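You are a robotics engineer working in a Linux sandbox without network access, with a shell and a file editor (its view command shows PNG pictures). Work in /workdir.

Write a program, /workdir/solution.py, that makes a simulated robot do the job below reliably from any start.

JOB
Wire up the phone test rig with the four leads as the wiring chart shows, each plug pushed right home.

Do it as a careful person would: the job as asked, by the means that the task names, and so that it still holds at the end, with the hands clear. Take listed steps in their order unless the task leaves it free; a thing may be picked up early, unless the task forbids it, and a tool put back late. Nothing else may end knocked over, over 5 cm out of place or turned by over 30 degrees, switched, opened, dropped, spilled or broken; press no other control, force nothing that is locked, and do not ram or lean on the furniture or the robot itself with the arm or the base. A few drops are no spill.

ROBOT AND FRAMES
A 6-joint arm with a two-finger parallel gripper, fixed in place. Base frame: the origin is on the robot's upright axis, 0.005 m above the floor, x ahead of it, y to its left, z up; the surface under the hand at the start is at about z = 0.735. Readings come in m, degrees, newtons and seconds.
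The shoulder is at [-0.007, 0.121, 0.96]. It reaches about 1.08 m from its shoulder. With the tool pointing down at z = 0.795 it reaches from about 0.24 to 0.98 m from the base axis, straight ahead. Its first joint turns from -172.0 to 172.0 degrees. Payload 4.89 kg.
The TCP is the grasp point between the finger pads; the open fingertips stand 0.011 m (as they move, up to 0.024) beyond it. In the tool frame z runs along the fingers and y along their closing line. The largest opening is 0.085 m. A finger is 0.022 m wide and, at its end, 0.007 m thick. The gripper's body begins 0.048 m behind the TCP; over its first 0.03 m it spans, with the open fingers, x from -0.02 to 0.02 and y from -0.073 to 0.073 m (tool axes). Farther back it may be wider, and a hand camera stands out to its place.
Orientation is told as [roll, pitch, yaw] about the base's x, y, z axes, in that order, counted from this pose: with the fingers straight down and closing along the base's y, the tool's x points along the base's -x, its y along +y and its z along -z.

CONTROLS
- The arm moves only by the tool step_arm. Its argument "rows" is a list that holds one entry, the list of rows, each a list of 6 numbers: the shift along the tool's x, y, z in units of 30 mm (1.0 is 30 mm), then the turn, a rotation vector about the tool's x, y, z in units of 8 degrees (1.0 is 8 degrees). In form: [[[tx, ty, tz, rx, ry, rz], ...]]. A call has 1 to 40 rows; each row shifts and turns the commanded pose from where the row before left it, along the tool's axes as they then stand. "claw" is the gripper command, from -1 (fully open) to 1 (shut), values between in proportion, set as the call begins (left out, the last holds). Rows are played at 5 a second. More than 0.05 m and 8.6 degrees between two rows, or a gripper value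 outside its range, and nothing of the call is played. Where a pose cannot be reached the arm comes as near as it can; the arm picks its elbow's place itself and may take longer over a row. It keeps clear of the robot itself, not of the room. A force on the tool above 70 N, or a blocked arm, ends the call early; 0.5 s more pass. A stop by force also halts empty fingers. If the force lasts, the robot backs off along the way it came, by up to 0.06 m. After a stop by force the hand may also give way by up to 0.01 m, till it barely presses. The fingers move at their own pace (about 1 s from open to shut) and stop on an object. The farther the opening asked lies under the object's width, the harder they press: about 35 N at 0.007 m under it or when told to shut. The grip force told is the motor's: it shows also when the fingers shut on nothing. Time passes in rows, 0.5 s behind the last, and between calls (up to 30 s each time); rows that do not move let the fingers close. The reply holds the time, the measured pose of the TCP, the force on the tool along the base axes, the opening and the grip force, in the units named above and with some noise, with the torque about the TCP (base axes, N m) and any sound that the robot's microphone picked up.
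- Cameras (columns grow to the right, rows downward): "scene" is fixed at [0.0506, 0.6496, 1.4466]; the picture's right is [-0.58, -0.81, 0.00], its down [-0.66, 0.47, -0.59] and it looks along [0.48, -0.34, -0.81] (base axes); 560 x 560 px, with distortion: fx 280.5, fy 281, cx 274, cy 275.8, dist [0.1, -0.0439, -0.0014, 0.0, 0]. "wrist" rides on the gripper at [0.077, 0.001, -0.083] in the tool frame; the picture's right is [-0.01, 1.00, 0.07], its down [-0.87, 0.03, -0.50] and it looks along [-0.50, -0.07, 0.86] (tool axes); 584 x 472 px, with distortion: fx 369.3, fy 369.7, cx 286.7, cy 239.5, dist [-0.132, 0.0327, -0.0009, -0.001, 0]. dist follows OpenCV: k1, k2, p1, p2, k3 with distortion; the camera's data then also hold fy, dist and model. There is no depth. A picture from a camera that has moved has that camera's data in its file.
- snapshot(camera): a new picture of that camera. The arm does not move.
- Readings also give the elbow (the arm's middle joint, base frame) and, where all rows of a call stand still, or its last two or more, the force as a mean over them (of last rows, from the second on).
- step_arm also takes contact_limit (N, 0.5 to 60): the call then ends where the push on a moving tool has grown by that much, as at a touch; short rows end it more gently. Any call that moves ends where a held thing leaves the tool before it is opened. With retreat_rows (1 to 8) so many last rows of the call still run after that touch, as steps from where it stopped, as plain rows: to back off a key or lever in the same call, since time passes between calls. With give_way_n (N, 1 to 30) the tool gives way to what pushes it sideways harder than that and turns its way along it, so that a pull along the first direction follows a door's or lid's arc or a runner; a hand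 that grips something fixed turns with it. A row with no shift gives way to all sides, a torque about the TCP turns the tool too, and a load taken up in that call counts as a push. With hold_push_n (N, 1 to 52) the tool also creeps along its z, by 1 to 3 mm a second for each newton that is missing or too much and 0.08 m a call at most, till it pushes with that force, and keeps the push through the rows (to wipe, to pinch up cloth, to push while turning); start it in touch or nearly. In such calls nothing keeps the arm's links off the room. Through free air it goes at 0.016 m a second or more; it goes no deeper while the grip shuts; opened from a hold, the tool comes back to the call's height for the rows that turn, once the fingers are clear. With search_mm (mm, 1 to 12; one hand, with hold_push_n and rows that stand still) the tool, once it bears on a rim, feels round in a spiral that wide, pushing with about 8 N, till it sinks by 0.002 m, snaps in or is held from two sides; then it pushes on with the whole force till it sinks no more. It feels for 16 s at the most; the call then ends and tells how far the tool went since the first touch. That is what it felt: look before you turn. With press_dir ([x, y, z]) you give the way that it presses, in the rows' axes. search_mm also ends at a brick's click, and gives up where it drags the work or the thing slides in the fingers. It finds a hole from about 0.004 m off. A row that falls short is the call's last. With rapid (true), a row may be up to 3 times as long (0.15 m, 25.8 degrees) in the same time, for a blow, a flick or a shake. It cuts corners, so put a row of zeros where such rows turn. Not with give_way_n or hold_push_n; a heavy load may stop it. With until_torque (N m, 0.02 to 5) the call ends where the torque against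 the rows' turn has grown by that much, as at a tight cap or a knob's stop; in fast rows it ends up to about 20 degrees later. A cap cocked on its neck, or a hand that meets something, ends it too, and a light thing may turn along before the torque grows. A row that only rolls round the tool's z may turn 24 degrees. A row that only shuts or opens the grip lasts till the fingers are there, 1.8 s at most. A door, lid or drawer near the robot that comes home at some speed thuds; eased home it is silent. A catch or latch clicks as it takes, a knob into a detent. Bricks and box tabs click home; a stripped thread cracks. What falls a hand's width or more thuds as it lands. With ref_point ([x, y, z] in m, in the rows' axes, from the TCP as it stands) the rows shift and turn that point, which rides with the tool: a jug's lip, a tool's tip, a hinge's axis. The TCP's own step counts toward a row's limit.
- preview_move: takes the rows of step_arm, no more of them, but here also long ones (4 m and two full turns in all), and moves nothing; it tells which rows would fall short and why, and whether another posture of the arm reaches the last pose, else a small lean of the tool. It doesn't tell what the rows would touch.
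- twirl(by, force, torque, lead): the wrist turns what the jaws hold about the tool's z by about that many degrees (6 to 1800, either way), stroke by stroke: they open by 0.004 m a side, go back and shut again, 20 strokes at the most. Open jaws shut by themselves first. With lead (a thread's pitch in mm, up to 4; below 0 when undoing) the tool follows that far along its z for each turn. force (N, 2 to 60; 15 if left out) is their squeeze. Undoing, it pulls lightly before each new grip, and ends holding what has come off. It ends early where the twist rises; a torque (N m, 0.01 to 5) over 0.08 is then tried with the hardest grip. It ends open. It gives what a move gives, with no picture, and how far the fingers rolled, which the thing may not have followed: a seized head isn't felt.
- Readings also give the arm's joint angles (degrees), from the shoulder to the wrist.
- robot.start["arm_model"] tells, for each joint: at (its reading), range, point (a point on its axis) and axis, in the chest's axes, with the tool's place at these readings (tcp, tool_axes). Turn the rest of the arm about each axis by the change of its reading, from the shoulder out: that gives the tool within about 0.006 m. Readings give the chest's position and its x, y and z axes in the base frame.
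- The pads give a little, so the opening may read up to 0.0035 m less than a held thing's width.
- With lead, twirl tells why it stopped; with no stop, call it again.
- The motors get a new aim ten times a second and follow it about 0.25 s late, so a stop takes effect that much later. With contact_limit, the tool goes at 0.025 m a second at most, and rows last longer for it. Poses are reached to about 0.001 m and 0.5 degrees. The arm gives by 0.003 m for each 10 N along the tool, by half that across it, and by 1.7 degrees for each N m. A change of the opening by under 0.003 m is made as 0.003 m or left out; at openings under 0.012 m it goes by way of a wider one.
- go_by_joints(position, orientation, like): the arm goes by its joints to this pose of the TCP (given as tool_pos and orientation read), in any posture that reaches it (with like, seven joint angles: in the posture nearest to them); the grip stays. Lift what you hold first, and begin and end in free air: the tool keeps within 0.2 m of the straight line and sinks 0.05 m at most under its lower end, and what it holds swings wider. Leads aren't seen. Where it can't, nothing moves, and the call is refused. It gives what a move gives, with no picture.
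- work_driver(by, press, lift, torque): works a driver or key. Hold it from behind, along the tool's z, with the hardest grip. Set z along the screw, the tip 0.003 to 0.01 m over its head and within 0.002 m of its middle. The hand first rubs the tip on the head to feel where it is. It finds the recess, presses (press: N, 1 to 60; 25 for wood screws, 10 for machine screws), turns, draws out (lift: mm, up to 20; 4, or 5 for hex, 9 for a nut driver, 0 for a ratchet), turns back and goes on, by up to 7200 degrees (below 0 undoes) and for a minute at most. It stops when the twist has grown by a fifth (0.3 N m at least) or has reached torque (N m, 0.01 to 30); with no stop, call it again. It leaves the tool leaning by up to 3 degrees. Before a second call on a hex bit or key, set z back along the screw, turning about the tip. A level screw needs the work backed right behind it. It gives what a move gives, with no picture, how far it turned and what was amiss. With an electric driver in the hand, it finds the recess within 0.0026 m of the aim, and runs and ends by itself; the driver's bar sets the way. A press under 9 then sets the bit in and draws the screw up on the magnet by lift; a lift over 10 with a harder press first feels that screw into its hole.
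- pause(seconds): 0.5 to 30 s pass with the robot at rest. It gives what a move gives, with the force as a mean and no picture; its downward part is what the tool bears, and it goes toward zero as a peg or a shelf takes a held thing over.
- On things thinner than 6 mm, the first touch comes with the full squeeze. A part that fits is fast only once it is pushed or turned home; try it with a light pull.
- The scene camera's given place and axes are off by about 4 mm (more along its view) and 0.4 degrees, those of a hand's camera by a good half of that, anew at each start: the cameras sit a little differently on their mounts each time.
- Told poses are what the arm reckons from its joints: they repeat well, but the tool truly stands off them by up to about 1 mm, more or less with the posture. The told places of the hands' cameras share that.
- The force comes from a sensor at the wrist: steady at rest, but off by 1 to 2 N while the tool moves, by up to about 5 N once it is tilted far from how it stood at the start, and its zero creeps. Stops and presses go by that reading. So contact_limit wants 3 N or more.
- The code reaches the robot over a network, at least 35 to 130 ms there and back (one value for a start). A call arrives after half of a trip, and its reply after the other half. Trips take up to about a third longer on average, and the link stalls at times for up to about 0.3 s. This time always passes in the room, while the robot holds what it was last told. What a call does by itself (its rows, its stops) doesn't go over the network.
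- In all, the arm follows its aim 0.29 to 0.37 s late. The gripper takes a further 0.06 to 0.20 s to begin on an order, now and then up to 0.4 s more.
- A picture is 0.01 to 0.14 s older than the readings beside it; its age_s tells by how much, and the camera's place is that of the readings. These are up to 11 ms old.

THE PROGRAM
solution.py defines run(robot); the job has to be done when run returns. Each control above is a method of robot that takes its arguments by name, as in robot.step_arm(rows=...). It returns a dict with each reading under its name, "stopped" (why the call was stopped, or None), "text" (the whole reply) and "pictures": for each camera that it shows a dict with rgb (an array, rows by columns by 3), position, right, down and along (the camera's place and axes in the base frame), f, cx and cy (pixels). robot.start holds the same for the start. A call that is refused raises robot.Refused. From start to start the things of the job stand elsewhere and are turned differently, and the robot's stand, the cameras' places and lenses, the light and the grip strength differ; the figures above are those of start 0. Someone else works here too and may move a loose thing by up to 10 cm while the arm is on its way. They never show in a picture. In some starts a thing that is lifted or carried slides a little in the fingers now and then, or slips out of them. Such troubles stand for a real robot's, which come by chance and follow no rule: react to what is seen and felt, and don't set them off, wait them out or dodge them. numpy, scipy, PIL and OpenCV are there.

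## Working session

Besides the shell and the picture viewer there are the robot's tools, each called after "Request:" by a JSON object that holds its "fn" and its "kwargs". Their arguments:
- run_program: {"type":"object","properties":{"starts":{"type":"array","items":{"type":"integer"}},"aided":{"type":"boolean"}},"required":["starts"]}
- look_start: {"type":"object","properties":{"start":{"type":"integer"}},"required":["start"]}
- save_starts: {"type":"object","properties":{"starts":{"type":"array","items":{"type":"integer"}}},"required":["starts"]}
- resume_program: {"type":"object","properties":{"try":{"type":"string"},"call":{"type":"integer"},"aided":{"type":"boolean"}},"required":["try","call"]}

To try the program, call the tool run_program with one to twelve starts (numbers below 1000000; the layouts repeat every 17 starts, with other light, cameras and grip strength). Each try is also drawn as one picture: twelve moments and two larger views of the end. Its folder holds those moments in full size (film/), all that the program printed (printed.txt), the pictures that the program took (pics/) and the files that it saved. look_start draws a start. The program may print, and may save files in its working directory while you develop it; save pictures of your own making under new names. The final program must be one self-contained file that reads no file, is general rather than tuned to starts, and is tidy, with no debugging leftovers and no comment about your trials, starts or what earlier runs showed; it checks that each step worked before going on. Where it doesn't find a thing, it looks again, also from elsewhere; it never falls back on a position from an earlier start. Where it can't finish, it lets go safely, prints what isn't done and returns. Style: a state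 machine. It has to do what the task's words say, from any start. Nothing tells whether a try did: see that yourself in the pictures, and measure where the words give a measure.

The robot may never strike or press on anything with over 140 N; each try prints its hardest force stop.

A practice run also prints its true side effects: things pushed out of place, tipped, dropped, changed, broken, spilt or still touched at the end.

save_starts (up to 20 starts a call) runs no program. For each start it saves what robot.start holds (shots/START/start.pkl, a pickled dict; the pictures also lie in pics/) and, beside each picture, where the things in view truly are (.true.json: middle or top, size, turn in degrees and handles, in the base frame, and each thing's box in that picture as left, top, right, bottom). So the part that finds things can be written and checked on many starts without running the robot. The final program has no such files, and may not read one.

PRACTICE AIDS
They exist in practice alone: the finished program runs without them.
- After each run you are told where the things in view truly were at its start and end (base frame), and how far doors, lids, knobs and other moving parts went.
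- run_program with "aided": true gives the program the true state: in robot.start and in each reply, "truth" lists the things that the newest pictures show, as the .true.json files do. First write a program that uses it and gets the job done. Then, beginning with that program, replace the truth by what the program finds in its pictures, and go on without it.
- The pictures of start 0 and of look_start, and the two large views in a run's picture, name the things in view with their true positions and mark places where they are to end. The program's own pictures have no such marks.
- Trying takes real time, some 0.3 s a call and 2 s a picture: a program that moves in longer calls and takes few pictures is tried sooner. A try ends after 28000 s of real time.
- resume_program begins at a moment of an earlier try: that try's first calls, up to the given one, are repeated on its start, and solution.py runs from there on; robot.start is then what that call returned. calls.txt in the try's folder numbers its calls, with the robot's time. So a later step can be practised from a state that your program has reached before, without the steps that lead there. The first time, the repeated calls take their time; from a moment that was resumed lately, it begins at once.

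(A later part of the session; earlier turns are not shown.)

```bash
cd /workdir && cat src/h_job.py
```

```text
# ---------------------------------------------------------------- the job

OVERVIEW = Pose(np.array([0.21, -0.16, 0.29]), 90, 8)
CHART_VIEWS = [Pose(np.array(tip), heading, 36) for tip, heading in (
    ((0.06, -0.08, 0.33), 80), ((0.36, -0.08, 0.33), 100), ((0.21, 0.0, 0.33), 90), ((0.0, 0.0, 0.33), 90))]
SOCKET_VIEWS = [Pose(np.array([u, -0.06, 0.05]), heading, lean) for u, heading, lean in (
    (0.38, 90, 30), (0.34, 115, 25), (0.28, 65, 25), (0.22, 90, 36),
    (0.22, 90, 12), (0.14, 115, 25), (0.08, 65, 25), (0.035, 90, 30))]
FRONT_VIEW = Pose(np.array([0.21, -0.11, 0.31]), 90, -8)
ROUND_VIEWS = [Pose(np.array([u, v, 0.32]), heading, lean) for u, v, heading, lean in (
    (-0.15, -0.04, 90, -6), (0.0, 0.12, 0, 0), (0.44, 0.11, 180, 0), (0.56, -0.05, 90, -3))]
CARRY_HEIGHT, HANGING_HEIGHT = 0.07, 0.49
SEAT_PLAY = 0.001          # a plug that is home seems to stand off by less than this
LATCH_PLAY = 0.0025        # one that stands off by more has left its catch
MOST_TRIES, MOST_PRESSES, MOST_STEPS = 20, 4, 600

Plan = namedtuple("Plan", "cost lead plug grasp pinch hanging")


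class Lead:
    """One row of the chart, and what is known of that lead."""

    def __init__(self, colour, sockets):
        self.colour = colour
        self.sockets = [SOCKETS[name] for name in sockets]
        self.empty = list(self.sockets)
        self.loose = []
        self.tries = 0
        self.fumbles = 0           # tries at the second plug
        self.shifts = self.restarts = 0

    @property
    def is_begun(self):
        return len(self.empty) == 1

    def other(self, plug):
        return next((other for other in self.loose if other is not plug), None)

    def partner(self, socket):
        return self.sockets[socket is self.sockets[0]]

    def side(self, socket):
        """1 if the lead's other socket is to the right of this one, else -1."""
        return np.sign(self.partner(socket).u - socket.u)

    def passes(self, socket):
        """Whether this lead has to be carried past a socket on the way to its own."""
        return any((plug.frame.origin[0] - socket.u) * (self.sockets[0].u - socket.u) < 0 for plug in self.loose)

    def socket_for(self, plug):
        """The socket that takes this plug; of two alike, the one that leaves the lead uncrossed."""
        fitting = [socket for socket in self.empty if socket.kind == plug.kind]
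        other = self.other(plug)
        return fitting[-1 if other and plug.frame.into(other.frame.origin)[1] > 0 else 0]


def behind_rig(point):
    return bool(point[1] > 0.05 and RIG_BOXES[0][0][0] < point[0] < RIG_BOXES[-1][1][0])


class Job:
    """The state machine: each state is a method that returns the next one."""

    def __init__(self, robot):
        self.arm = Arm(robot)
        self.room = Room(self.arm)
        self.places = {}           # of the sockets, by name
        self.finger_view, self.socket_views = None, []
        self.leads = []
        self.sights = []           # of the table since it was last touched
        self.inspected, self.false_places = [], []
        self.surveys = 0
        self.presses = Counter()   # how often the plug in each socket was taken again and pressed on
        self.plan = self.hold = self.socket = None
        self.gripping = False

    @property
    def lead(self):
        """The lead that is being worked on."""
        return next(lead for lead in self.leads if self.socket in lead.sockets)

    def run(self):
        state = self.find_rig
        for _ in range(MOST_STEPS):
            try:
                state = state()
            except (Stopped, self.arm.robot.Refused):
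                state = self.recover if self.leads else None
            if state is None:
                break
        self.report()

    # ---- learning the place

    def find_rig(self):
        """Finds the rig in the first pictures, or else by looking around, and confirms it from above."""
        arm = self.arm
        base, first = arm.world, arm.pose.at_height(max(arm.pose.tip[2], ROUGH_TABLE_Z + 0.3))
        for bearing in (None, 0, 45, -45):
            if bearing is not None:
                arm.world = base
                arm.travel(first, Pose(0.55 * unit(bearing), bearing, 10).at_height(first.tip[2] + 0.05))
            rig, score = find_rig([arm.look(), arm.scene_view()])
            if score > 0.55:
                arm.world = rig
                arm.travel(arm.pose.at_height(0.3), OVERVIEW, opening=FULL_OPENING)
                view = arm.look()
                rig, score = Likeness(rig_looks(), [view]).refine(base)
                if score > 0.65:
                    arm.world = arm.world @ rig
                    self.sights = [self.room.sight(arm.place(view))]
                    return self.feel_table
        arm.world = base
        print("The rig wasn't found.")
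        return None

    def feel_table(self):
        """Finds the table's height by touching a bare spot of it."""
        arm = self.arm
        spots = np.array([[u, -0.09, 0] for u in (0.2, 0.16, 0.24, 0.12, 0.28, 0.08, 0.32)])
        spot = spots[crowding_at(self.room, self.sights, spots, EDGE_CHANNELS).argmin()]
        arm.travel(Pose(spot + 0.03 * UP, 90), opening=0.024, rest=1)
        self.finger_view = arm.look()
        height = arm.feel_down(0.06)
        if height is None:
            print("The table wasn't felt.")
            return None
        arm.world = arm.world @ Frame(height * UP, np.eye(3))
        arm.travel(arm.pose.at_height(0.06), step=0.015)
        return self.measure_sockets

    def measure_sockets(self):
        """Looks at the sockets from close by, and fits the rig and the camera's mounting to them."""
        arm = self.arm
        for may_lack, shift in enumerate(([0, 0, 0], [0.015, -0.01, 0.01], [-0.015, -0.02, 0], [0, 0.01, 0])):
            self.socket_views, seen = [], 0
            for pose in SOCKET_VIEWS:
                arm.travel(pose.shifted(shift), opening=FULL_OPENING, rest=1)
                self.socket_views.append(arm.look())
            for _ in range(3):
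                fit = fit_sockets([arm.place(view) for view in self.socket_views], arm.place(self.finger_view))
                if fit:
                    rig, mount_error, self.places, seen = fit
                    arm.world, arm.mount_error = arm.world @ rig, arm.mount_error @ mount_error
            if seen >= len(SOCKETS) - may_lack:      # one that doesn't show is placed by its neighbours
                return self.read_chart
        print("The sockets weren't found.")
        return None

    def read_chart(self):
        """Reads the wiring off the chart, from two places or more."""
        views = []
        for pose in CHART_VIEWS:
            self.room.go(pose, step=0.04)
            views.insert(0, self.arm.look())
            chart = len(views) > 1 and find_chart(views)
            wiring = chart and read_wiring(views, chart, self.socket_views)
            if wiring:
                self.room.put("chart", chart.solid())
                self.leads, self.sights = [Lead(*row) for row in wiring], []
                return self.survey
        print("The chart couldn't be read.")
        return None

    # ---- choosing a plug

    def waiting(self):
        """The leads to look for next: one that is half plugged in comes before the others."""
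        leads = [lead for lead in self.leads if lead.empty and lead.tries < MOST_TRIES]
        return [lead for lead in leads if lead.is_begun and lead.tries < MOST_TRIES // 2] or leads

    def survey(self):
        """Looks round the table till the loose plugs show clearly."""
        leads = self.waiting()
        if self.arm.heard("pop") or not leads:
            return self.check_all
        again = bool(self.sights)
        last_seen = [plug.frame.origin[0] for lead in leads for plug in lead.loose]
        way_round = -1 if last_seen and min(last_seen) > RIG_MIDDLE[0] else 1
        shift = 0.03 * unit(137 * self.surveys) * again
        self.surveys += 1
        self.inspected = []
        poses = [FRONT_VIEW] + ROUND_VIEWS[::way_round]
        for pose in poses:
            self.room.go(pose.shifted(shift), opening=FULL_OPENING, step=0.04)
            self.sights.append(self.room.sight(self.arm.look()))
            for lead in leads:
                lead.loose = find_plugs(self.sights, lead.colour, [socket.kind for socket in lead.empty],
                                        pose is poses[-1], self.false_places)
            if not again and all(sum(plug.score > 0.7 for plug in lead.loose) == len(lead.empty) for lead in leads):
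                break
        return self.choose

    def is_hemmed_in(self, lead, socket):
        """Whether a lead that is begun at this socket would come to lie against one that is plugged in."""
        filled = [end.u for other in self.leads for end in other.sockets if end not in other.empty]
        return not lead.is_begun and any(0 < (u - socket.u) * lead.side(socket) < 0.16 for u in filled)

    def plans_for(self, lead, plug):
        """Ways to take a plug: straight to its socket, or else first to a free spot."""
        room, sights = self.room, self.sights
        cable = [frame.origin for end in lead.loose for frame in trace_cable(sights, end, LEAD_LENGTH / 2)]
        cable += [end.frame.origin for end in lead.loose]
        others = [other for other in self.leads if other is not lead and other.empty and not lead.is_begun]
        covered = any((clutter_at(sights, np.array(cable), [other.colour]) > 0.6).any() for other in others)
        in_the_way = any(other.passes(socket) for other in others for socket in lead.sockets)
        cost = 6 * covered + 14 * in_the_way + 10 * max(0.65 - plug.score, 0) + lead.tries
        grasp = plug_grasp(room, sights, plug)
        if grasp:
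            other, socket = lead.other(plug), lead.socket_for(plug)
            trails = other and (other.frame.origin[0] - socket.u) * lead.side(socket) > 0
            drags_well = trails and plug_grasp(room, sights, other) and not any(map(behind_rig, cable))
            hanging = not (lead.is_begun or drags_well)
            distance = abs(plug.frame.origin[0] - RIG_MIDDLE[0]) + plug.frame.origin[1]
            tipping = plug.is_rolled * (5 if lead.is_begun else 16)
            effort = grasp.cost + 2 * hanging + 5 * distance + tipping + 3 * self.is_hemmed_in(lead, socket)
            yield Plan(cost + effort, lead, plug, grasp, None, hanging)
        pinch = (not grasp or grasp.cost > 5) and plan_pinch(room, sights, plug)
        if pinch:
            yield Plan(cost + 9 + pinch.grasp.cost, lead, plug, None, pinch, False)

    def choose(self):
        """Picks the easiest plug; a half plugged lead whose other end gives too much trouble is begun anew."""
        leads = self.waiting()
        plans = [min((plan for plug in lead.loose for plan in self.plans_for(lead, plug)),
                     key=lambda plan: plan.cost, default=None) for lead in leads]
        # a lead that has to be laid down from the air goes early, while the table is still free
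        self.plan = plan = min(filter(None, plans), key=lambda plan: plan.cost - 5 * plan.hanging, default=None)
        if plan and not any(plug is plan.plug for plug in self.inspected):
            return self.inspect
        for lead in [plan.lead] if plan else leads:
            trouble = (plan.cost - lead.tries if plan else 12) + 4 * lead.fumbles
            lead.tries += 1 if plan else 2
            lead.fumbles += 1
            if lead.is_begun and trouble > 15:
                self.socket = lead.partner(lead.empty[0])
                return self.unplug
        if plan is None:
            self.sights = self.sights[-1:]
            return self.survey
        self.socket = plan.lead.socket_for(plan.plug)
        return self.take_plug if plan.grasp else self.shift_plug

    def inspect(self):
        """Looks at the chosen plug from close by; it may have been moved, or be no plug at all."""
        lead, plug = self.plan.lead, self.plan.plug
        sights = []
        for swing, tilt, distance in ((35, 25, 0.18), (0, 0, 0.19)):
            pose = self.room.viewpoint(plug.frame, plug.frame.heading + swing, tilt, distance)
            if pose is not None:
                self.room.go(pose, opening=CARRY_OPENING)
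                sights.append(self.room.sight(self.arm.look()))
        seen = sights and look_again(sights, plug)
        if not seen:
            lead.tries += 1
            self.false_places.append(plug.frame.origin)
            self.sights = sights
            return self.survey
        self.sights += sights
        lead.loose = [seen if other is plug else other for other in lead.loose]
        self.inspected.append(seen)
        return self.choose

    # ---- handling

    def close_on(self, grasp):
        """Lowers the fingers to just above the table and shuts them; False if they land on something or get nothing."""
        arm = self.arm
        self.room.tried.append(grasp.pose)
        arm.travel(grasp.pose.shifted(0.013 * UP), step=0.008, rest=1, opening=grasp.opening)
        height = arm.feel_down(0.02)
        if height is not None and height < 2 * CABLE_RADIUS:
            arm.move(grasp.pose.at_height(Pose.of(arm.tool).tip[2] + 0.0008))
            arm.grip(0)
            self.gripping = arm.gap > 0.0006
        return self.gripping

    def let_go(self, opening):
        """Opens the fingers and lifts them clear."""
        self.arm.grip(opening)
        self.gripping, self.sights = False, []
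        self.arm.travel(self.arm.pose.shifted(0.04 * UP), step=0.012)
        self.arm.travel(self.arm.pose.at_height(max(0.16, self.arm.pose.tip[2])))

    def take_plug(self):
        """Takes the chosen plug off the table, after a last look from right above it."""
        arm, plug, grasp = self.arm, self.plan.plug, self.plan.grasp
        self.room.go(grasp.pose.shifted(0.03 * UP), opening=grasp.opening, step=0.02)
        sight = self.room.sight(arm.look())
        there = refit([self.sights[-1], sight], plug)
        shift = (there.frame.origin - plug.frame.origin) * [1, 1, 0]
        unmoved = refit([sight], there).score > 0.5 * plug.score and np.linalg.norm(shift) < 0.005
        if unmoved and self.close_on(grasp._replace(pose=grasp.pose.shifted(shift))):
            self.hold = Hold(arm, there)
            if self.hold.is_firm:
                return self.carry_hanging if self.plan.hanging else self.carry
            if self.hold.is_rolled:
                return self.tip_over
        self.let_go(grasp.opening)
        return self.survey

    def carry_hanging(self):
        """Lifts the whole lead over the boxes and lays it down in front of its sockets."""
        arm, lead, side = self.arm, self.lead, self.lead.side(self.socket)
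        straight = lead.restarts % 2      # if a U didn't lie well, the lead is drawn out instead
        gap = side * (0.3 if straight else 0.12)
        shifts = np.arange(-0.07, 0.071, 0.01)
< truncated lines 308-321 >
... self.carry

    def crowding(self, spots):
        """How near the other leads, the fixed things and the table's edges come to each of the spots."""
        others = [lead.colour for lead in self.leads if lead is not self.lead]
        return crowding_at(self.room, self.sights, spots, others)

    def far_end(self):
        """Where the lead's other plug is, or None if that isn't known."""
        if self.lead.is_begun:
            return np.array([self.lead.partner(self.socket).u, -0.036, 0])
        other = self.plan and self.lead.other(self.plan.plug)
        return other.frame.origin * [1, 1, 0] if other else None

    def swung_places(self):
        """Places (u, v, heading, cost) that the chosen plug gets to by a swing about its cable's bend, or a pull.

        A plug that is pushed against its cable springs back; one that is swung across the other end turns over.
        """
        lead, plug, far_end = self.lead, self.plan.plug, self.far_end()
        cable = [plug_axis(plug, BODY_HALF + SLEEVE_LENGTH), *trace_cable(self.sights, plug, 0.13)]
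        bend = cable[-1].out([TRACE_STEP * len(cable) - 0.14, 0, 0]) * [1, 1, 0]
        leg = plug.frame.origin * [1, 1, 0] - bend
        spread = 180 if far_end is None else wrap(heading_of(far_end - bend) - heading_of(leg))
        places = []
        for swing in range(-120, 121, 8):
            for pull in (0, 0.02, 0.04, 0.07, 0.1):
                spot = bend + turn(swing) @ leg + pull * unit(heading_of(leg) + swing)
                way = np.linalg.norm(spot - bend - leg)
                cost = 6 * abs(way - min(0.04 + 0.03 * lead.shifts, 0.13)) + 3 * pull
                cost += 1.5 * ramp(abs(spread) - swing * np.sign(spread), 35, 0) + max(spot[1], 0)
                if way > 0.03 and (not lead.is_begun or np.linalg.norm(spot - far_end) < 0.29):
                    places.append((*spot[:2], plug.frame.heading + swing, cost))
        return places

    def stretched_places(self, most=0.3):
        """Places in front of the rig where the held plug draws its lead out, which takes the twist from it."""
        here, far_end = self.arm.pose.tip * [1, 1, 0], self.far_end()
        tail = here if far_end is None else far_end
        ways = np.array([(u, v, 0) for u in np.arange(-0.2, 0.61, 0.01) for v in (-0.09, -0.12, -0.15, -0.17)]) - tail
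        return [(*(tail + way)[:2], heading_of(way), 5 * abs(length - most) + 3 * (way[0] * (here - tail)[0] < 0))
                for way, length in zip(ways, np.linalg.norm(ways, axis=1))
                if most - 0.15 < length < (most if self.lead.is_begun else 1.0)]

    def front_places(self):
        """Places in front of the rig for the held plug; a half plugged lead lies best in a wide U."""
        lead, here = self.lead, self.arm.pose.tip[0]
        if not lead.is_begun:
            return [(u, v, 90, 2 + 2 * abs(u - here) - 3 * v)
                    for u in np.arange(-0.13, 0.54, 0.01) for v in (-0.09, -0.12)]
        return [(self.far_end()[0] + gap, v, 90 - 330 * gap, 0.3 + 6 * abs(abs(gap) - 0.15) - 3 * v)
                for gap in -lead.side(self.socket) * np.arange(0.045, 0.22, 0.01) for v in (-0.09, -0.12)]

    def landing(self, hands, places):
        """The pose that lays the held plug at the best of the places, with one of these poses of the hand on it."""
        places = np.array(places)
        spots = np.c_[places[:, :2], np.full(len(places), 0.003)]
        choices = sorted(((cost + abs(swing) / 75 + rank, spot, heading + swing, hand)
                          for cost, spot, heading in zip(places[:, 3] + self.crowding(spots), spots, places[:, 2])
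                          for swing in range(-75, 76, 25) for rank, hand in enumerate(hands)), key=lambda c: c[0])
        for _, spot, heading, hand in choices:
            pose = hand._replace(tip=spot + turn(heading) @ hand.tip, heading=heading + hand.heading).at_height(0.006)
            takings = [Pose(spot, heading + swing, PLUG_LEANS[0]) for swing in (-25, 0, 25)]
            if all(self.arm.reaches(p) and self.room.clearance(p, CARRY_OPENING) > 0.008 + 0.0003 * abs(p.roll)
                   for p in [pose, pose.at_height(CARRY_HEIGHT), *takings]):
                return pose
        return Pose(np.array([self.socket.u, -0.12, 0.006]), 90)

    def way_round_rig(self, goal):
        """The poses that take the hand to a goal, round the nearer end of the boxes if they stand in between."""
        u, v, _ = self.arm.pose.tip
        wide = RIG_MIDDLE[0] + np.sign(u - RIG_MIDDLE[0]) * max(abs(u - RIG_MIDDLE[0]), 0.31)
        corners = [(wide, max(v, 0.16))] * behind_rig((u, v)) + [(wide, -0.11)]
        beside = v > -0.06 and abs(u - RIG_MIDDLE[0]) > 0.25 > abs(goal.tip[0] - RIG_MIDDLE[0])
        needed = goal.tip[1] < 0 and (beside or behind_rig((u, v)))
        return [self.arm.pose._replace(tip=np.array([*corner, 0])) for corner in corners if needed] + [goal]

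    def carry(self):
        """Takes the plug low round the rig's corner to its socket, and sees how it sits in the fingers."""
        arm, hold, place = self.arm, self.hold, self.places[self.socket.name]
        arm.travel(arm.pose.at_height(max(arm.pose.tip[2], 0.03)), step=0.01)
        self.room.drag(*self.way_round_rig(hold.pose_at(place, -0.095)), hold.backdrop_pose(place), height=CARRY_HEIGHT)
        hold.look()
        return self.insert if self.can_insert() and "pop" not in arm.sounds else self.put_down

    def can_insert(self):
        hold = self.hold
        most_of_the_way = hold.pose_at(self.places[self.socket.name], hold.kind.pin_length - 0.002)
        boxes = Room(self.arm)
        return hold.is_firm and 5 < hold.hand.lean < 36 and boxes.clearance(most_of_the_way, self.arm.gap) > 0

    def put_down(self):
        """Lays what is held on a free spot, to take it anew."""
        end = self.landing([Pose(np.zeros(3), 0, PLUG_LEANS[0])], self.front_places())
        self.room.drag(*self.way_round_rig(end.at_height(0.03)), height=0.055)
        self.arm.feel_down(0.04)
        self.arm.move(self.arm.pose.shifted(0.002 * UP))
        self.let_go(0.026)
        return self.survey

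    def tip_over(self):
        """Lays a plug that stood on edge over the way it leant, after pulling the kinks out of its lead."""
        arm, room = self.arm, self.room
        leant = np.sin(np.radians(2 * self.plan.plug.frame.roll))
        way = -np.sign(leant) if abs(leant) > 0.3 else (-1) ** self.lead.tries
        end = self.landing([Pose(np.zeros(3), 0, PLUG_LEANS[0], way * roll) for roll in (50, -50)],
                           self.stretched_places())
        if self.lead.is_begun:
            heading = heading_of(end.tip - self.far_end())
            pull = [Pose(self.far_end() + length * unit(heading) + 0.055 * UP, heading, PLUG_LEANS[0])
                    for length in np.arange(0.24, LEAD_LENGTH, 0.01)]
            pull = [pose for pose in pull if arm.reaches(pose) and room.clearance(pose, CARRY_OPENING) > 0.008]
            if pull:
                room.drag(*self.way_round_rig(pull[0]), height=0.055)
                arm.move(*pull, step=0.003, contact_limit=4)
                length = min(np.linalg.norm(arm.pose.at_height(0).tip - self.far_end()) - 0.025,
                             np.linalg.norm(end.tip - self.far_end()))
                arm.travel(arm.pose.shifted(-0.025 * unit(heading)), step=0.008)
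                end = self.landing([Pose(np.zeros(3), 0, PLUG_LEANS[0], end.roll)], self.stretched_places(length))
        room.drag(*self.way_round_rig(end.at_height(0.035)), height=0.055)
        arm.feel_down(0.04)
        arm.move(arm.pose.shifted(0.006 * UP), step=0.004)
        arm.grip(0.026)
        # the lower finger is drawn out sideways, or it would set the plug up again
        arm.move(arm.pose.shifted(0.018 * np.sign(end.roll) * unit(end.heading - 90)), step=0.004, contact_limit=6)
        self.gripping, self.sights = False, []
        room.go(arm.pose.at_height(0.16))
        return self.survey

    def insert(self):
        self.presses[self.socket] = 0
        if not self.hold.insert(self.places[self.socket.name]):
            return self.put_down
        self.leave_socket()
        return self.accept if self.hold.snapped else self.check_seat

    def leave_socket(self):
        self.arm.grip(self.socket.kind.width + 0.006)
        self.arm.move(self.arm.pose.shifted([0, -0.006, 0.016]), step=0.005)
        self.arm.travel(self.arm.pose.shifted([0, -0.03, 0.03]), step=0.015)
        self.let_go(CARRY_OPENING)

    def accept(self):
        """Notes that the socket is filled."""
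        lead, place, half = self.lead, self.places[self.socket.name], self.socket.kind.width / 2
        lead.empty = [socket for socket in lead.empty if socket is not self.socket]
        lead.fumbles = lead.shifts = 0
        self.room.put(self.socket.name, place + box_corners((-half, -0.04, -0.006), (half, 0, 0.006)))
        self.room.raised.add(lead.colour)
        return self.survey

    def note_empty(self):
        self.lead.empty = [socket for socket in self.lead.sockets if socket is self.socket or socket in self.lead.empty]
        self.room.remove(self.socket.name)

    def seat_gap(self):
        """How far the plug in the socket stands off it, as seen from above; None if none is there."""
        socket, boxes = self.socket, Room(self.arm)
        home = seat_frame(self.places[socket.name])
        for pose in filter(None, (boxes.viewpoint(home, 90, tilt, 0.19) for tilt in (8, 20))):
            self.room.go(pose, opening=CARRY_OPENING)
            view = self.arm.look()
            shown = view.clear & ~view.silhouette(boxes.solids.values() if socket.face_brightness < 0.3 else [])
            fits = [fit_plug([view], [shown], self.lead.colour, socket.kind, home, SEATED_SPREAD,
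                             np.array([x, -askew / 3, 0, 0, 0, askew]))
                    for x, askew in ((0, 0), (-1, 0), (-2, 0), (0, -4), (0, 4))]
            frame, agreement = max(fits, key=lambda fit: fit[1])
            if agreement > 0.45:
                shoulders = frame.out([[BODY_HALF, side * socket.kind.width / 2, 0] for side in (-1, 1)])
                return BODY_HALF - home.into(shoulders)[:, 0].min()
        return None

    def sits_home(self, gap):
        """Whether the plug counts as home; a small gap that pressing doesn't close is put down to the camera."""
        presses, snapped = self.presses[self.socket], self.socket not in self.lead.empty
        if gap is None:
            return False
        return gap < min(SEAT_PLAY * (1 + presses), LATCH_PLAY) if snapped else gap < SEAT_PLAY and presses > 1

    def take_in_socket(self, gap, setback=GRIP_SETBACK):
        """Shuts the fingers on the plug that stands this far off its socket; False if they get nothing."""
        arm, kind = self.arm, self.socket.kind
        plug = Plug(self.lead.colour, kind, seat_frame(self.places[self.socket.name], gap), 1.0)
        pose = Pose(plug.frame.out([-setback, 0, -0.003]), 90, 17)
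        self.room.go(pose.shifted([0, -0.006, 0.03]), opening=kind.width + 0.005, step=0.02)
        arm.travel(pose, step=0.004, rest=1)
        arm.grip(0)
        self.hold = Hold(arm, plug)
        return arm.gap > CABLE_RADIUS

    def check_seat(self):
        """Looks whether the plug is home; if it hasn't snapped in or stands off, takes it again and presses it on."""
        gap, lead, presses = self.seat_gap(), self.lead, self.presses[self.socket]
        if self.sits_home(gap):
            return self.accept
        if gap is None or gap > LATCH_PLAY:
            self.note_empty()
            lead.tries += 1
        if gap is None or lead.tries > MOST_TRIES and self.socket in lead.empty:
            self.sights = []
            return self.survey
        if presses >= MOST_PRESSES:
            return self.unplug
        self.presses[self.socket] += 1
        behind = BODY_HALF + FINGER_HALF_WIDTH + 0.001      # from here the fingers can't slide along the plug
        if self.take_in_socket(gap, behind if presses == 2 else GRIP_SETBACK):
            self.hold.push(HARD_PUSH if self.socket in lead.empty else SEATING_PUSH)
        self.leave_socket()
        return self.accept if self.hold.snapped else self.check_seat

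    def unplug(self):
        """Pulls a plug out again; a lead that is then free is let hang straight and laid down anew."""
        gap = self.seat_gap()
        self.note_empty()
        self.plan, self.lead.tries = None, self.lead.tries + 1
        if gap is None:
            self.sights = []
            return self.survey
        pulled = self.take_in_socket(gap) and self.arm.move(self.arm.pose.shifted([0, -0.035, 0]), step=0.001)
        self.arm.heard("pop")
        self.gripping = pulled and self.hold.is_firm
        if not self.gripping:
            self.leave_socket()
            return self.check_seat
        self.lead.restarts += 1
        return self.put_down if self.lead.is_begun else self.carry_hanging

    def shift_plug(self):
        """Pinches a plug that can't be taken properly where it lies, or its cable, and lays it on a free spot."""
        arm, lead, (grasp, behind, turned) = self.arm, self.lead, self.plan.pinch
        self.room.go(grasp.pose.shifted(0.03 * UP), opening=grasp.opening, step=0.02)
        self.hold = None
        if self.close_on(grasp):
            lead.shifts += 1
            places = self.swung_places() + self.front_places()
            end = self.landing([Pose(np.array([-behind, 0, 0]), turned, grasp.pose.lean / 2)], places)
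            lift = 0.3 * behind * unit(end.heading - turned) + max(0.024, 0.5 * behind) * UP
            self.room.drag(*self.way_round_rig(end.shifted(lift)), height=0.03)
            arm.travel(end, step=0.008)
        self.let_go(grasp.opening)
        return self.survey

    def recover(self):
        """After a move that was stopped: sets down what is still held, and looks at everything anew."""
        if self.gripping and self.arm.gap > 0.0006:
            self.gripping = False
            return self.put_down
        self.let_go(CARRY_OPENING)
        return self.survey

    # ---- the end

    def check_all(self):
        """Looks at every plug once more: work on the others may have pulled one out."""
        for lead in self.leads:
            for self.socket in lead.sockets:
                if self.socket not in lead.empty and not self.sits_home(self.seat_gap()):
                    return self.check_seat
        return self.survey if self.waiting() else self.clear_hand

    def clear_hand(self):
        self.room.go(OVERVIEW, opening=CARRY_OPENING)
        return None

    def report(self):
        """Tells what is left undone."""
        if not self.leads:
            print("Not done: no lead is plugged in.")
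        for lead in self.leads:
            for socket in lead.empty:
                print(f"Not done: the {lead.colour} lead isn't home in {socket.name}.")


def run(robot):
    Job(robot).run()
```

```bash
cd /workdir && sed -n 300,325p src/h_job.py; cat src/f_room.py
```

```text
        return self.survey

    def carry_hanging(self):
        """Lifts the whole lead over the boxes and lays it down in front of its sockets."""
        arm, lead, side = self.arm, self.lead, self.lead.side(self.socket)
        straight = lead.restarts % 2      # if a U didn't lie well, the lead is drawn out instead
        gap = side * (0.3 if straight else 0.12)
        shifts = np.arange(-0.07, 0.071, 0.01)
        costs = self.crowding(np.array([[self.socket.u + gap + shift, -0.1, 0.003] for shift in shifts]))
        shift = shifts[np.argmin(costs + 4 * np.abs(shifts))] * (1 if straight else 1.8)      # a U half springs back
        end = self.hold.pose_at(np.array([self.socket.u + shift, 0, SOCKET_HEIGHT]), -0.045)
        for sweep in range(90 if straight else 130, 0, -15):
            curve = (laying_line if straight else laying_curve)(end, side, sweep)
            lifted, over = (pose.at_height(HANGING_HEIGHT)._replace(lean=pose.lean + 20)
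                            for pose in (arm.pose, curve[0]))
            if all(abs(arm.posture(pose)[1]) < 160 for pose in [over, *curve]):
                break
        arm.travel(arm.pose.at_height(0.2), lifted, step=0.025, contact_limit=SNAG_FORCE)
        arm.travel(over, step=0.025)
        arm.travel(curve[0].shifted(0.04 * UP), step=0.02, rest=12)
        arm.travel(*curve)
        return self.carry

    def crowding(self, spots):
        """How near the other leads, the fixed things and the table's edges come to each of the spots."""
        others = [lead.colour for lead in self.leads if lead is not self.lead]
# ---------------------------------------------------------------- room for the hand

CAMERA_SOLID = box_corners((0.03, -0.025, -0.125), (0.105, 0.025, -0.075))
COLLAR_SOLID = np.array([0.055 * unit(angle) + z * UP for angle in range(0, 360, 30) for z in (-0.081, -0.15)])
WRIST_RADIUS = 0.06
CARRY_OPENING = 0.03
SNAG_FORCE = 10.0


@functools.lru_cache(None)
def hand_points(millimetres):
    """Points all over the gripper and its camera, in the tool frame, at an opening."""
    solids = gripper_solids(millimetres / 1000) + [CAMERA_SOLID, COLLAR_SOLID]
    shares = np.array([(a, b, 8 - a - b) for a in range(9) for b in range(9 - a)]) / 8
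    points = np.vstack([(shares @ solid[ConvexHull(solid).simplices]).reshape(-1, 3) for solid in solids])
    return np.vstack([*solids, points[np.unique(np.rint(points / 0.007), axis=0, return_index=True)[1]]])


class Room:
    """Knows the things that stand on the table, as convex solids, and takes the hand round them."""

    def __init__(self, arm):
        self.arm = arm
        self.solids, self.faces = {}, {}
        self.tried = []            # poses of past grasps: a thing that still lies there wasn't got
        self.raised = set()        # colours of the leads that stand out of a socket, over the table
        for index, box in enumerate(RIG_BOXES + RIG_FEET):
            self.put(("rig", index), box_corners(*box))

    def put(self, name, solid):
        self.solids[name] = solid
        self.faces[name] = np.unique(ConvexHull(solid).equations.round(6), axis=0)

    def remove(self, name):
        self.solids.pop(name, None)
        self.faces.pop(name, None)

    def distance(self, points):
        return np.min([(points @ faces[:, :3].T + faces[:, 3]).max(-1) for faces in self.faces.values()], axis=0)

    def clearance(self, pose, opening):
        hand = pose.tool().out(hand_points(round(1000 * opening)))
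        return min(self.distance(hand).min(), self.distance(self.arm.posture(pose)[2][1:]).min() - WRIST_RADIUS)

    def is_clear(self, goals, opening):
        """Whether the way through the goals keeps off things, at least as well as its ends do."""
        poses = self.arm.way(*goals, step=0.015)
        margin = min(0.012, *(self.clearance(pose, opening) - 0.002 for pose in (self.arm.pose, poses[-1])))
        return all(self.clearance(pose, opening) > margin for pose in poses)

    def route(self, *goals, height=0.0, opening=None):
        """A clear way: up to at least the height, along above the goals, and down to the last."""
        opening = max(self.arm.gap, opening or 0)
        for level in (height, 0.07, 0.1, 0.13, 0.17, 0.22, 0.31):
            raised = [pose.at_height(max(pose.tip[2], level, height)) for pose in (self.arm.pose, *goals)]
            if self.is_clear([*raised, goals[-1]], opening):
                break
        return [*raised, goals[-1]]

    def go(self, goal, opening=None, step=0.03):
        self.arm.travel(*self.route(goal, opening=opening), step=step, opening=opening)

    def drag(self, *goals, height):
        """Goes with a lead in the hand, and stops if the lead catches on something."""
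        self.arm.travel(*self.route(*goals, height=height), step=0.015, contact_limit=SNAG_FORCE)

    def sight(self, view):
        return Sight(view, self.solids.values())

    def viewpoint(self, frame, heading, tilt, distance):
        """The free pose, nearest to the one asked for, from which the camera sees a plug's place."""
        camera = self.arm.mount
        ray = camera.axes @ [0, -np.sin(np.radians(10)), np.cos(np.radians(10))]
        ends = frame.out([[-0.025, 0, 0], [0.02, 0, 0], [0, -0.015, 0], [0, 0.015, 0]])
        choices = [(abs(swing) / 60 + abs(more_tilt) / 20 + farther / 0.06, swing, more_tilt, farther)
                   for swing in range(-150, 181, 30) for more_tilt in (-15, 0, 15, 30)
                   for farther in (0, 0.04, 0.09, 0.15, 0.22)]
        for _, swing, more_tilt, farther in sorted(choices):
            pose = Pose(np.zeros(3), heading + swing, tilt + more_tilt - 20)
            pose = pose.shifted(frame.origin - pose.tool().out(camera.origin + (distance + farther) * ray))
            sight_lines = np.linspace(ends, np.tile(pose.tool().out(camera.origin), (len(ends), 1)), 40)[3:]
            if (pose.tip[2] > 0.04 and self.arm.reaches(pose) and self.distance(sight_lines).min() > 0.002
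                    and self.clearance(pose, CARRY_OPENING) > 0.012):
                return pose
        return None


# ---------------------------------------------------------------- where to take hold

GRIP_SETBACK = 0.003       # the fingertips hold a plug this far behind its middle
PLUG_LEANS, PINCH_LEANS = (14, 18, 11, 22, 26, 30), (0, 10, -10, 20, 30)
FINGER_THICKNESS = 0.007
LAYING_AREA = ((-0.22, -0.15), (0.59, 0.22))
LEAST_PLAY, MOST_PLAY = 0.0015, 0.006

Grasp = namedtuple("Grasp", "pose opening cost")
Pinch = namedtuple("Pinch", "grasp behind turned")


def strip_across(frame, offsets):
    """Points beside a frame, as far along it as a finger is wide: one row for each offset."""
    places = np.stack(np.meshgrid(np.arange(-0.011, 0.0111, 0.001), offsets, [0]), -1)[:, :, 0]
    return frame.origin + places @ turn(frame.heading).T


def side_room(sights, frame, half_width):
    """How much bare table lies left and right of a thing, where the fingers would come down."""
    offsets = np.arange(0.003, 0.022, 0.001)
    room = []
    for side in (1, -1):
        clutter = clutter_at(sights, strip_across(frame, side * (half_width + offsets)))
        taken = ndimage.uniform_filter(clutter, 3).max(1) > 0.55
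        room.append(offsets[taken.argmax()] if taken.any() else offsets[-1])
    return np.array(room)


def cable_above(sights, points, colours):
    """Whether the sights agree that one of these leads runs through the air above each of the points."""
    columns = (points * [1, 1, 0])[..., None, :] + np.arange(0.012, SOCKET_HEIGHT + 0.003, 0.002)[:, None] * UP
    sums, counts = np.zeros((len(colours),) + columns.shape[:-1]), 0
    for sight in sights:
        pixels, weight = sight.weigh(columns)
        counts = counts + (weight > 0)
        for total, colour in zip(sums, colours):
            total += (weight > 0) * sample(sight.likeness[colour], pixels)
    return (sums > 0.75 * counts).any(axis=(0, -1))


def overhang(sights, frame, half_width, colours):
    """How surely (0 to 1) the fingers would meet one of these leads on their way down to a thing."""
    points = strip_across(frame, np.arange(-half_width - 0.014, half_width + 0.0141, 0.002))[:, ::2]
    return ramp(cable_above(sights, points, colours).sum(), 4, 16)


def plan_grasp(room, sights, colour, frame, width, leans):
    """The grasp across a piece of a lead that lies along the frame's x, or None if the hand can't get there."""
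    spare = side_room(sights, frame, width / 2) - FINGER_THICKNESS
    crowding = np.interp(spare, [0.0, 0.002, 0.005, 0.009], [15, 5, 1, 0]).sum()
    crowding += 16 * overhang(sights, frame, width / 2, room.raised - {colour})
    for left, right in (np.clip(spare / 2 - 0.0015, LEAST_PLAY, MOST_PLAY), (LEAST_PLAY, LEAST_PLAY)):
        for rank, lean in enumerate(np.add(leans, frame.pitch)):
            middle, up = frame.out([0, (left - right) / 2, 0]), frame.axes[:, 2]
            height = 0.001 + FINGER_HALF_WIDTH * abs(np.sin(np.radians(lean)))
            pose, opening = Pose(middle + up * (height - middle[2]) / up[2], frame.heading, lean), width + left + right
            if all(room.arm.reaches(p) and room.clearance(p, opening) > 0.002 for p in (pose, pose.shifted(0.03 * UP))):
                misses = sum(np.linalg.norm(old.tip - pose.tip) < 0.012 and abs(wrap(old.heading - pose.heading)) < 30
                             for old in room.tried)
                return Grasp(pose, opening, crowding + 0.2 * rank + 6 * misses)
    return None


def plug_axis(plug, behind):
    """A frame on the plug's axis, this far behind its middle, without the plug's roll."""
    return Frame(plug.frame.out([-behind, 0, 0]), turn(plug.frame.heading, 0 if plug.lies_flat else plug.frame.pitch))


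def plug_grasp(room, sights, plug):
    """The grasp from which a loose plug can be pushed in, or None."""
    return plan_grasp(room, sights, plug.colour, plug_axis(plug, GRIP_SETBACK), plug.kind.width, PLUG_LEANS)


def plan_pinch(room, sights, plug):
    """Where else to take a plug or its cable: the grasp, how far behind the plug, and the hand's turn against it."""
    frames = trace_cable(sights, plug, 0.15)[1:]
    across = np.arange(-0.008, 0.0081, 0.001)
    breadths = [likeness_at(sights, plug.colour, strip_across(frame, across))[0].sum(0).max() for frame in frames]
    places = [(Frame(plug.frame.origin, turn(plug.frame.heading)), plug.kind.width, 0.0, 0.0)]
    for index, (frame, breadth) in enumerate(zip(frames, breadths), 2):
        doubling = max(breadth - min(np.percentile(breadths, 20), 6) - 1, 0)      # where two strands run together
        places.append((frame, 2 * CABLE_RADIUS + 0.001, BODY_HALF + SLEEVE_LENGTH + index * TRACE_STEP, 3 * doubling))
    pinches = []
    for frame, width, behind, cost in places:
        for turned in (0, 180):
            facing = frame @ Frame(np.zeros(3), turn(turned))
            grasp = plan_grasp(room, sights, plug.colour, facing, width, PINCH_LEANS)
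            if grasp:
                total = grasp.cost + cost + 30 * behind + turned / 180
                pinches.append(Pinch(grasp._replace(cost=total), behind, turned))
    return min(pinches, key=lambda pinch: pinch.grasp.cost, default=None)


def crowding_at(room, sights, spots, colours):
    """How near these leads, the fixed things and the table's edges come to the spots: 0 where a plug lies free."""
    cell, low, high = 0.003, spots.min(0) - 0.055, spots.max(0) + 0.055
    points = np.stack(np.meshgrid(*map(np.arange, low[:2], high[:2], (cell, cell)), [CABLE_RADIUS]), -1)[:, :, 0]
    taken = (clutter_at(sights, points, colours) > 0.5) | (room.distance(points) < 0)
    taken |= cable_above(sights, points, room.raised & set(colours))
    taken[0, 0] = True
    nearest = sample(ndimage.distance_transform_edt(~taken) * cell, (spots - low)[:, :2] / cell)
    outside = np.linalg.norm(spots[:, :2] - np.clip(spots[:, :2], *LAYING_AREA), axis=1)
    return 3 * ramp(nearest, 0.055, 0.0) ** 2 + 40 * outside


def laying_curve(end, side, sweep):
    """Poses that let a hanging lead down in a U, its free plug first, on one side of the held one."""
    radius = 0.045
    leg = (LEAD_LENGTH - np.pi * radius) / 2
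    poses = []
    for along in np.arange(LEAD_LENGTH - 0.055, 0, -0.0075):
        angle = np.clip((along - leg) / radius, 0, np.pi)
        back = min(along, leg) + radius * np.sin(angle) - max(along - leg - np.pi * radius, 0)
        rise = np.interp(along, [0, 0.05, 0.215, 0.315], [0.02, 0.03, 0.225, 0.31])
        poses.append(Pose(end.tip + [side * radius * (1 - np.cos(angle)), -back, rise],
                          90 + side * sweep * angle / np.pi, end.lean))
    return poses


def laying_line(end, side, sweep):
    """Poses that let a hanging lead down along the rig's front, and draw it straight from one side."""
    return [Pose(end.tip + [side * along, -0.025, np.interp(along, [0.03, 0.23, 0.33], [0.03, 0.225, 0.31])],
                 90 + side * sweep, end.lean) for along in np.arange(0.33, -0.03, -0.0075)]
```

```bash
cd /workdir && cat src/g_hold.py; cat dev/ed.py dev/h.py dev/s2.sh
```

```text
# ---------------------------------------------------------------- a plug in the hand

HELD_SPREAD = np.array([0.002, 0.0005, 0.0012, 0.5, 5.0, 0.5])
SEATED_SPREAD = np.array([0.004, 0.001, 0.0005, 0.5, 1.5, 1.5])
FIRM_PUSH, SEATING_PUSH, HARD_PUSH = 17.0, 28.0, 57.0
PROBES = np.array([(0, 0, 0), (0, 0, 0), (0, 0, -2), (0, 0, 2), (2, 0, 0), (-2, 0, 0), (0, 0, -4), (0, 0, 4)]) / 1000


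def seat_frame(place, gap=0.0):
    """The frame of a plug whose body stands this far off the socket at that place."""
    return Frame(place - [0, BODY_HALF + gap, 0], turn(90))


class Hold:
    """A plug between the fingers. `hand` is the hand's pose in the plug's frame."""

    def __init__(self, arm, plug):
        self.arm, self.colour, self.kind = arm, plug.colour, plug.kind
        self.hand = self.squared(Frame(plug.frame.origin, turn(plug.frame.heading, plug.frame.pitch)), arm.tool)
        self.snapped = False

    @staticmethod
    def squared(frame, tool):
        hand = Pose.of(frame.inverse() @ tool)
        return Pose(hand.tip * [1, 0, 1], 0.0, hand.lean)

    @property
    def is_firm(self):
        return abs(self.arm.gap - self.kind.width) < 0.0015

    @property
    def is_rolled(self):
        """Whether a flat plug is held by its broad sides or across its corners."""
        kind = self.kind
        fits = kind.thickness - 0.001 < self.arm.gap < np.hypot(kind.width, kind.thickness) + 0.0005
        return fits and not kind.round and not self.is_firm

    def frame(self, tool):
        return tool @ self.hand.tool().inverse()

    def pose_at(self, place, depth):
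        """The hand's pose with the pin this deep in the socket at that place."""
        return Pose(seat_frame(place, self.kind.pin_length - depth).out(self.hand.tip), 90.0, self.hand.lean)

    def depth(self, place):
        return self.frame(self.arm.tool).out([BODY_HALF + self.kind.pin_length, 0, 0])[1] - place[1]

    def backdrop_pose(self, place):
        """A pose where the plug stands out: a white one against the phone's screen, others against the table."""
        pose = self.pose_at(place + 0.01 * UP, -0.095)
        if self.colour != "white":
            return pose
        plug = self.frame(pose.tool()).origin
        ray = plug - pose.tool().out(self.arm.mount.origin)
        return pose.shifted(PHONE_SCREEN + 0.045 * ray / ray[2] - plug)

    def look(self, spread=HELD_SPREAD):
        """Sees whether the plug has slid or tilted between the fingers."""
        view = self.arm.look()
        between = ~view.silhouette([view.tool.out(solid) for solid in gripper_solids(self.kind.width - 0.002)])
        expected = self.frame(view.tool)
        fits = [fit_plug([view], [between], self.colour, self.kind, expected, spread, np.array([x, 0, x, 0, pitch, 0]),
                         with_pin=self.colour == "white")      # there the metal is as bright as the body
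                for x in (0, -1.2, 1.2) for pitch in (0, -2, 2)]
        ends = np.array([[-0.02, 0, 0], [0.02, 0, 0]])
        merits = [share - 15 * np.linalg.norm(frame.out(ends) - expected.out(ends)) for frame, share in fits]
        frame, agreement = fits[np.argmax(merits)]
        if agreement > 0.45:
            self.hand = self.squared(frame, view.tool)
        return agreement

    def push(self, limit):
        """Pushes the plug on till it bears, giving way to the socket's guidance in place and pitch; then eases off."""
        def pose(ahead, sag):
            swung = start.shifted(aside + [0, ahead, -pin[1] * np.radians(tilt)])
            return swung._replace(lean=start.lean + tilt + sag)

        arm, boxes, torques = self.arm, Room(self.arm), []
        for rest in (1, 1, 3):
            arm.move(rest=rest)
            torques.append(arm.torque)
        arm.heard("snap")
        start, free_force, free_torque = arm.pose, arm.force, np.mean(torques, axis=0)
        pin = self.frame(start.tool()).out([BODY_HALF + self.kind.pin_length / 2, 0, 0]) - start.tip
        lever = start.tool().origin - start.tip - pin
        aside, tilt, sag = np.zeros(3), 0.0, 0.0
        for ahead in np.arange(0.003, self.kind.pin_length + 0.028, 0.0015):
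            moved = arm.move(pose(ahead, sag), step=0.001, rest=2)
            force, there = arm.force - free_force, Pose.of(arm.tool)
            gone = there.tip[1] - start.tip[1]
            self.snapped |= arm.heard("snap")
            slid_through = gone > self.kind.pin_length + 0.008 or boxes.clearance(there, arm.gap) < -0.001
            if not moved or slid_through or -force[1] > (FIRM_PUSH if self.snapped else limit):
                break
            bending = (arm.torque - free_torque + np.cross(lever, force))[0]
            aside = np.clip(aside + 0.00015 * force * [1, 0, 1], -0.003, 0.003)
            tilt = np.clip(tilt + 5 * (bending - np.clip(bending, -0.12, 0.12)), min(11 - start.lean, 0), 9)
            sag = arm.pose.lean - there.lean
        arm.move(pose(gone + 0.0008, 0), step=0.002, rest=1)
        self.snapped |= arm.heard("snap")

    def is_caught(self):
        """Whether the pin is in a hole: it then resists being moved to either side."""
        middle, forces = self.arm.pose, []
        for side in (-1, 1, 0):
            self.arm.move(middle.shifted([side * 0.002, -0.0008 - 0.0005 * abs(side), 0]), step=0.002, rest=3)
            forces.append(self.arm.force[0])
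        return forces[0] - forces[1] > 5.0

    def insert(self, place):
        """Pushes the plug in, trying right around the place if it lands on the rim; False if it never enters."""
        arm = self.arm
        for probe in PROBES:
            before = self.pose_at(place, -0.018).at_height(arm.pose.tip[2])
            drawn_back = before.shifted([arm.pose.tip[0] - place[0], 0, 0])
            arm.travel(drawn_back, before, self.pose_at(place, -0.012), step=0.01)
            for gap in (0.005, 0.003):
                arm.travel(self.pose_at(place + probe, -gap), step=0.004, rest=1)
            self.push(FIRM_PUSH)
            if self.snapped:
                return True
            if self.is_caught():
                self.push(HARD_PUSH)
                return True
            depth = self.depth(place)
            arm.move(arm.pose.shifted([0, -max(depth, 0) - 0.012, 0]), step=0.004)
            if not self.is_firm:
                break
            if abs(depth) < 0.007:
                self.hand = self.hand.shifted([depth, 0, 0])
            backdrop = self.backdrop_pose(place)
            arm.travel(*(arm.pose.shifted((backdrop.tip - arm.pose.tip) * axes) for axes in (UP, [1, 0, 1])),
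                       backdrop, step=0.015)
            self.look(HELD_SPREAD * [0.2, 1, 2, 1, 1, 1])
        return False


def sub(path,old,new,count=1):
    path='/workdir/src/'+path; s=open(path).read(); assert old in s,(path,old); open(path,'w').write(s.replace(old,new,count))
def cut(path,a,b,new):
    path='/workdir/src/'+path; s=open(path).read(); i=s.index(a); j=s.index(b,i) if b else len(s); open(path,'w').write(s[:i]+new+s[j:])
A,B,C,D,E,F,G,H='a_core.py b_rig.py c_sockets.py d_chart.py e_leads.py f_room.py g_hold.py h_job.py'.split()
np.set_printoptions(suppress=True,linewidth=200,precision=3)
def _truth(a,col,near=None):
    T=[t for n,k,r in a.robot.log[-3:] for t in r.get('truth',[]) if col in t['name'] and 'plug' in t['name']]
    if near is not None: T=sorted(T,key=lambda t:np.linalg.norm(a.world.into(t['centre'])-near))[:1]
    return T
def _err(a,p):
    mid=p.frame.out([(p.kind.pin_length-SLEEVE_LENGTH)/2,0,0]); T=_truth(a,p.colour,mid)
    if not T: return ''
    t=T[0]; e=(mid-a.world.into(t['centre']))@turn(p.frame.heading)*1000
    return 'err%s'%np.r_[e,wrap(p.frame.heading-(t['yaw']+90-a.world.heading)),p.frame.pitch-(t['tilt']-90)].round(1)
def _pl(p): return '%s %s (%.3f %.3f %.3f) h%.0f p%.0f r%.0f s%.2f'%(p.colour,p.kind.name,*p.frame.origin,p.frame.heading,p.frame.pitch,p.frame.roll,p.score)
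def _wrap(cls,name,after,before=None):
    f=getattr(cls,name)
    @functools.wraps(f)
    def g(s,*a,**k):
        if before: before(s,*a)
        try: r=f(s,*a,**k)
        except Stopped as e:
            if cls is Job: print('   STOPPED',name,str(e)[:150],s.arm.pose.tip,s.arm.gap)
            raise
        after(s,r,*a); return r
    setattr(cls,name,g)
def _calls(a): return sum(n not in('note','start') for n,_,_ in a.robot.log)
def _state(name):
    def before(s):
        a=s.arm; a.robot.note('state',name,a.world.origin,a.world.axes,a.mount_error.origin,a.mount_error.axes,dict(s.room.solids))
        print('%d t%.0f %s'%(_calls(a),a.reply['t'],name.upper()))
    def after(s,r):
        a=s.arm
        if name=='measure_sockets':
            a.robot.note('rig',a.world.origin,a.world.axes); a.robot.note('mount',a.mount_error.origin,a.mount_error.axes)
            print('   mount',a.mount_error.origin*1000,'sock z',np.array([p[2] for p in s.places.values()])*1000)
        if name=='survey':
            for l in s.waiting():
                for p in l.loose: print('   ',_pl(p))
        if name=='choose' and s.plan:
            p=s.plan; g=p.grasp or p.pinch.grasp
            print('   plan %.1f %s lean %.0f open %.0f gcost %.1f'%(p.cost,_pl(p.plug),g.pose.lean,g.opening*1000,g.cost),'HANG'*p.hanging,'PINCH %.3f %d'%p.pinch[1:] if p.pinch else '',_err(a,p.plug) if r.__name__!='inspect' else '')
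        if name in('take_plug','shift_plug','unplug'): print('   gap',a.gap,'grip',a.reply['grasp_force'],r.__name__,s.hold and (s.hold.hand.tip*1000).round(1))
    _wrap(Job,name,after,before)
for _n in 'find_rig feel_table measure_sockets read_chart survey choose inspect take_plug carry_hanging carry put_down tip_over insert accept check_seat shift_plug unplug recover check_all clear_hand'.split():
    if hasattr(Job,_n): _state(_n)
_wrap(Job,'seat_gap',lambda s,r:print('   seat',s.socket.name,r and round(r*1000,1)))
_wrap(Arm,'feel_down',lambda s,r,*a:print('   felt',r and round(r*1000,1),s.force.round(1)))
_wrap(Hold,'look',lambda s,r,*a:print('   held',(s.hand.tip*1000).round(1),'lean %.1f ag %.2f'%(s.hand.lean,r),_err(s.arm,Plug(s.colour,s.kind,s.frame(s.arm.tool),0))))
_wrap(Hold,'is_caught',lambda s,r:print('   caught',r,[(np.array(q['force'])@s.arm.world.axes).round(1) for n,k,q in s.arm.robot.log[-3:]]))
def _push(s,r,lim):
    a=s.arm; out=[]; keep=a.reply; place=_J[0].places[_J[0].socket.name]
    for n,k,q in a.robot.log[s._n:]:
        a.reply=q; p=(s.frame(a.tool).out([BODY_HALF+s.kind.pin_length,0,0])-place)*1000
        out.append('%.1f:%.0f%s'%(p[1],-a.force[1],'*' if q.get('heard') else ''))
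    print('   push',s.kind.name,s.snapped,'off',p[[0,2]].round(1),'d %.1f |'%p[1],' '.join(out)); a.reply=keep
_wrap(Hold,'push',_push,lambda s,*a:setattr(s,'_n',len(s.arm.robot.log)))
_J=[]
def run(robot):
    import sys,traceback,time
    robot=Rec(robot); old=sys.stdout; sys.stdout=open('out.txt','w',buffering=1); t0=time.process_time()
    try:
        job=Job(robot); _J[:]=[job]; job.run()
        print('left',[k.name for l in job.leads for k in l.empty],'tries',[l.tries for l in job.leads],'cpu %.0f'%(time.process_time()-t0),file=old)
    except Exception: traceback.print_exc(file=old,limit=-3)
    finally: sys.stdout.close(); sys.stdout=old; robot.save()
#!/bin/bash
# compact: drops routine details
python3 /workdir/dev/s.py "$@" | sed -E 's/ held\(-[2-4],-[1-3],1[2-6]\)//; s/ F[0-9.]+ cT//; s/ +/ /g; s/ s0\.[67][0-9]//; s/stopped in row [0-9]+: //; s/; the commanded pose[a-z ]*//; s/the force on the tool changed by as much as was a[a-z;]*/FORCE/g' | awk '/^==/{printf "\n%s:",$2;next} /^seats/{printf " %s\n",$0;next} NF{printf " %s |",$0}'
```

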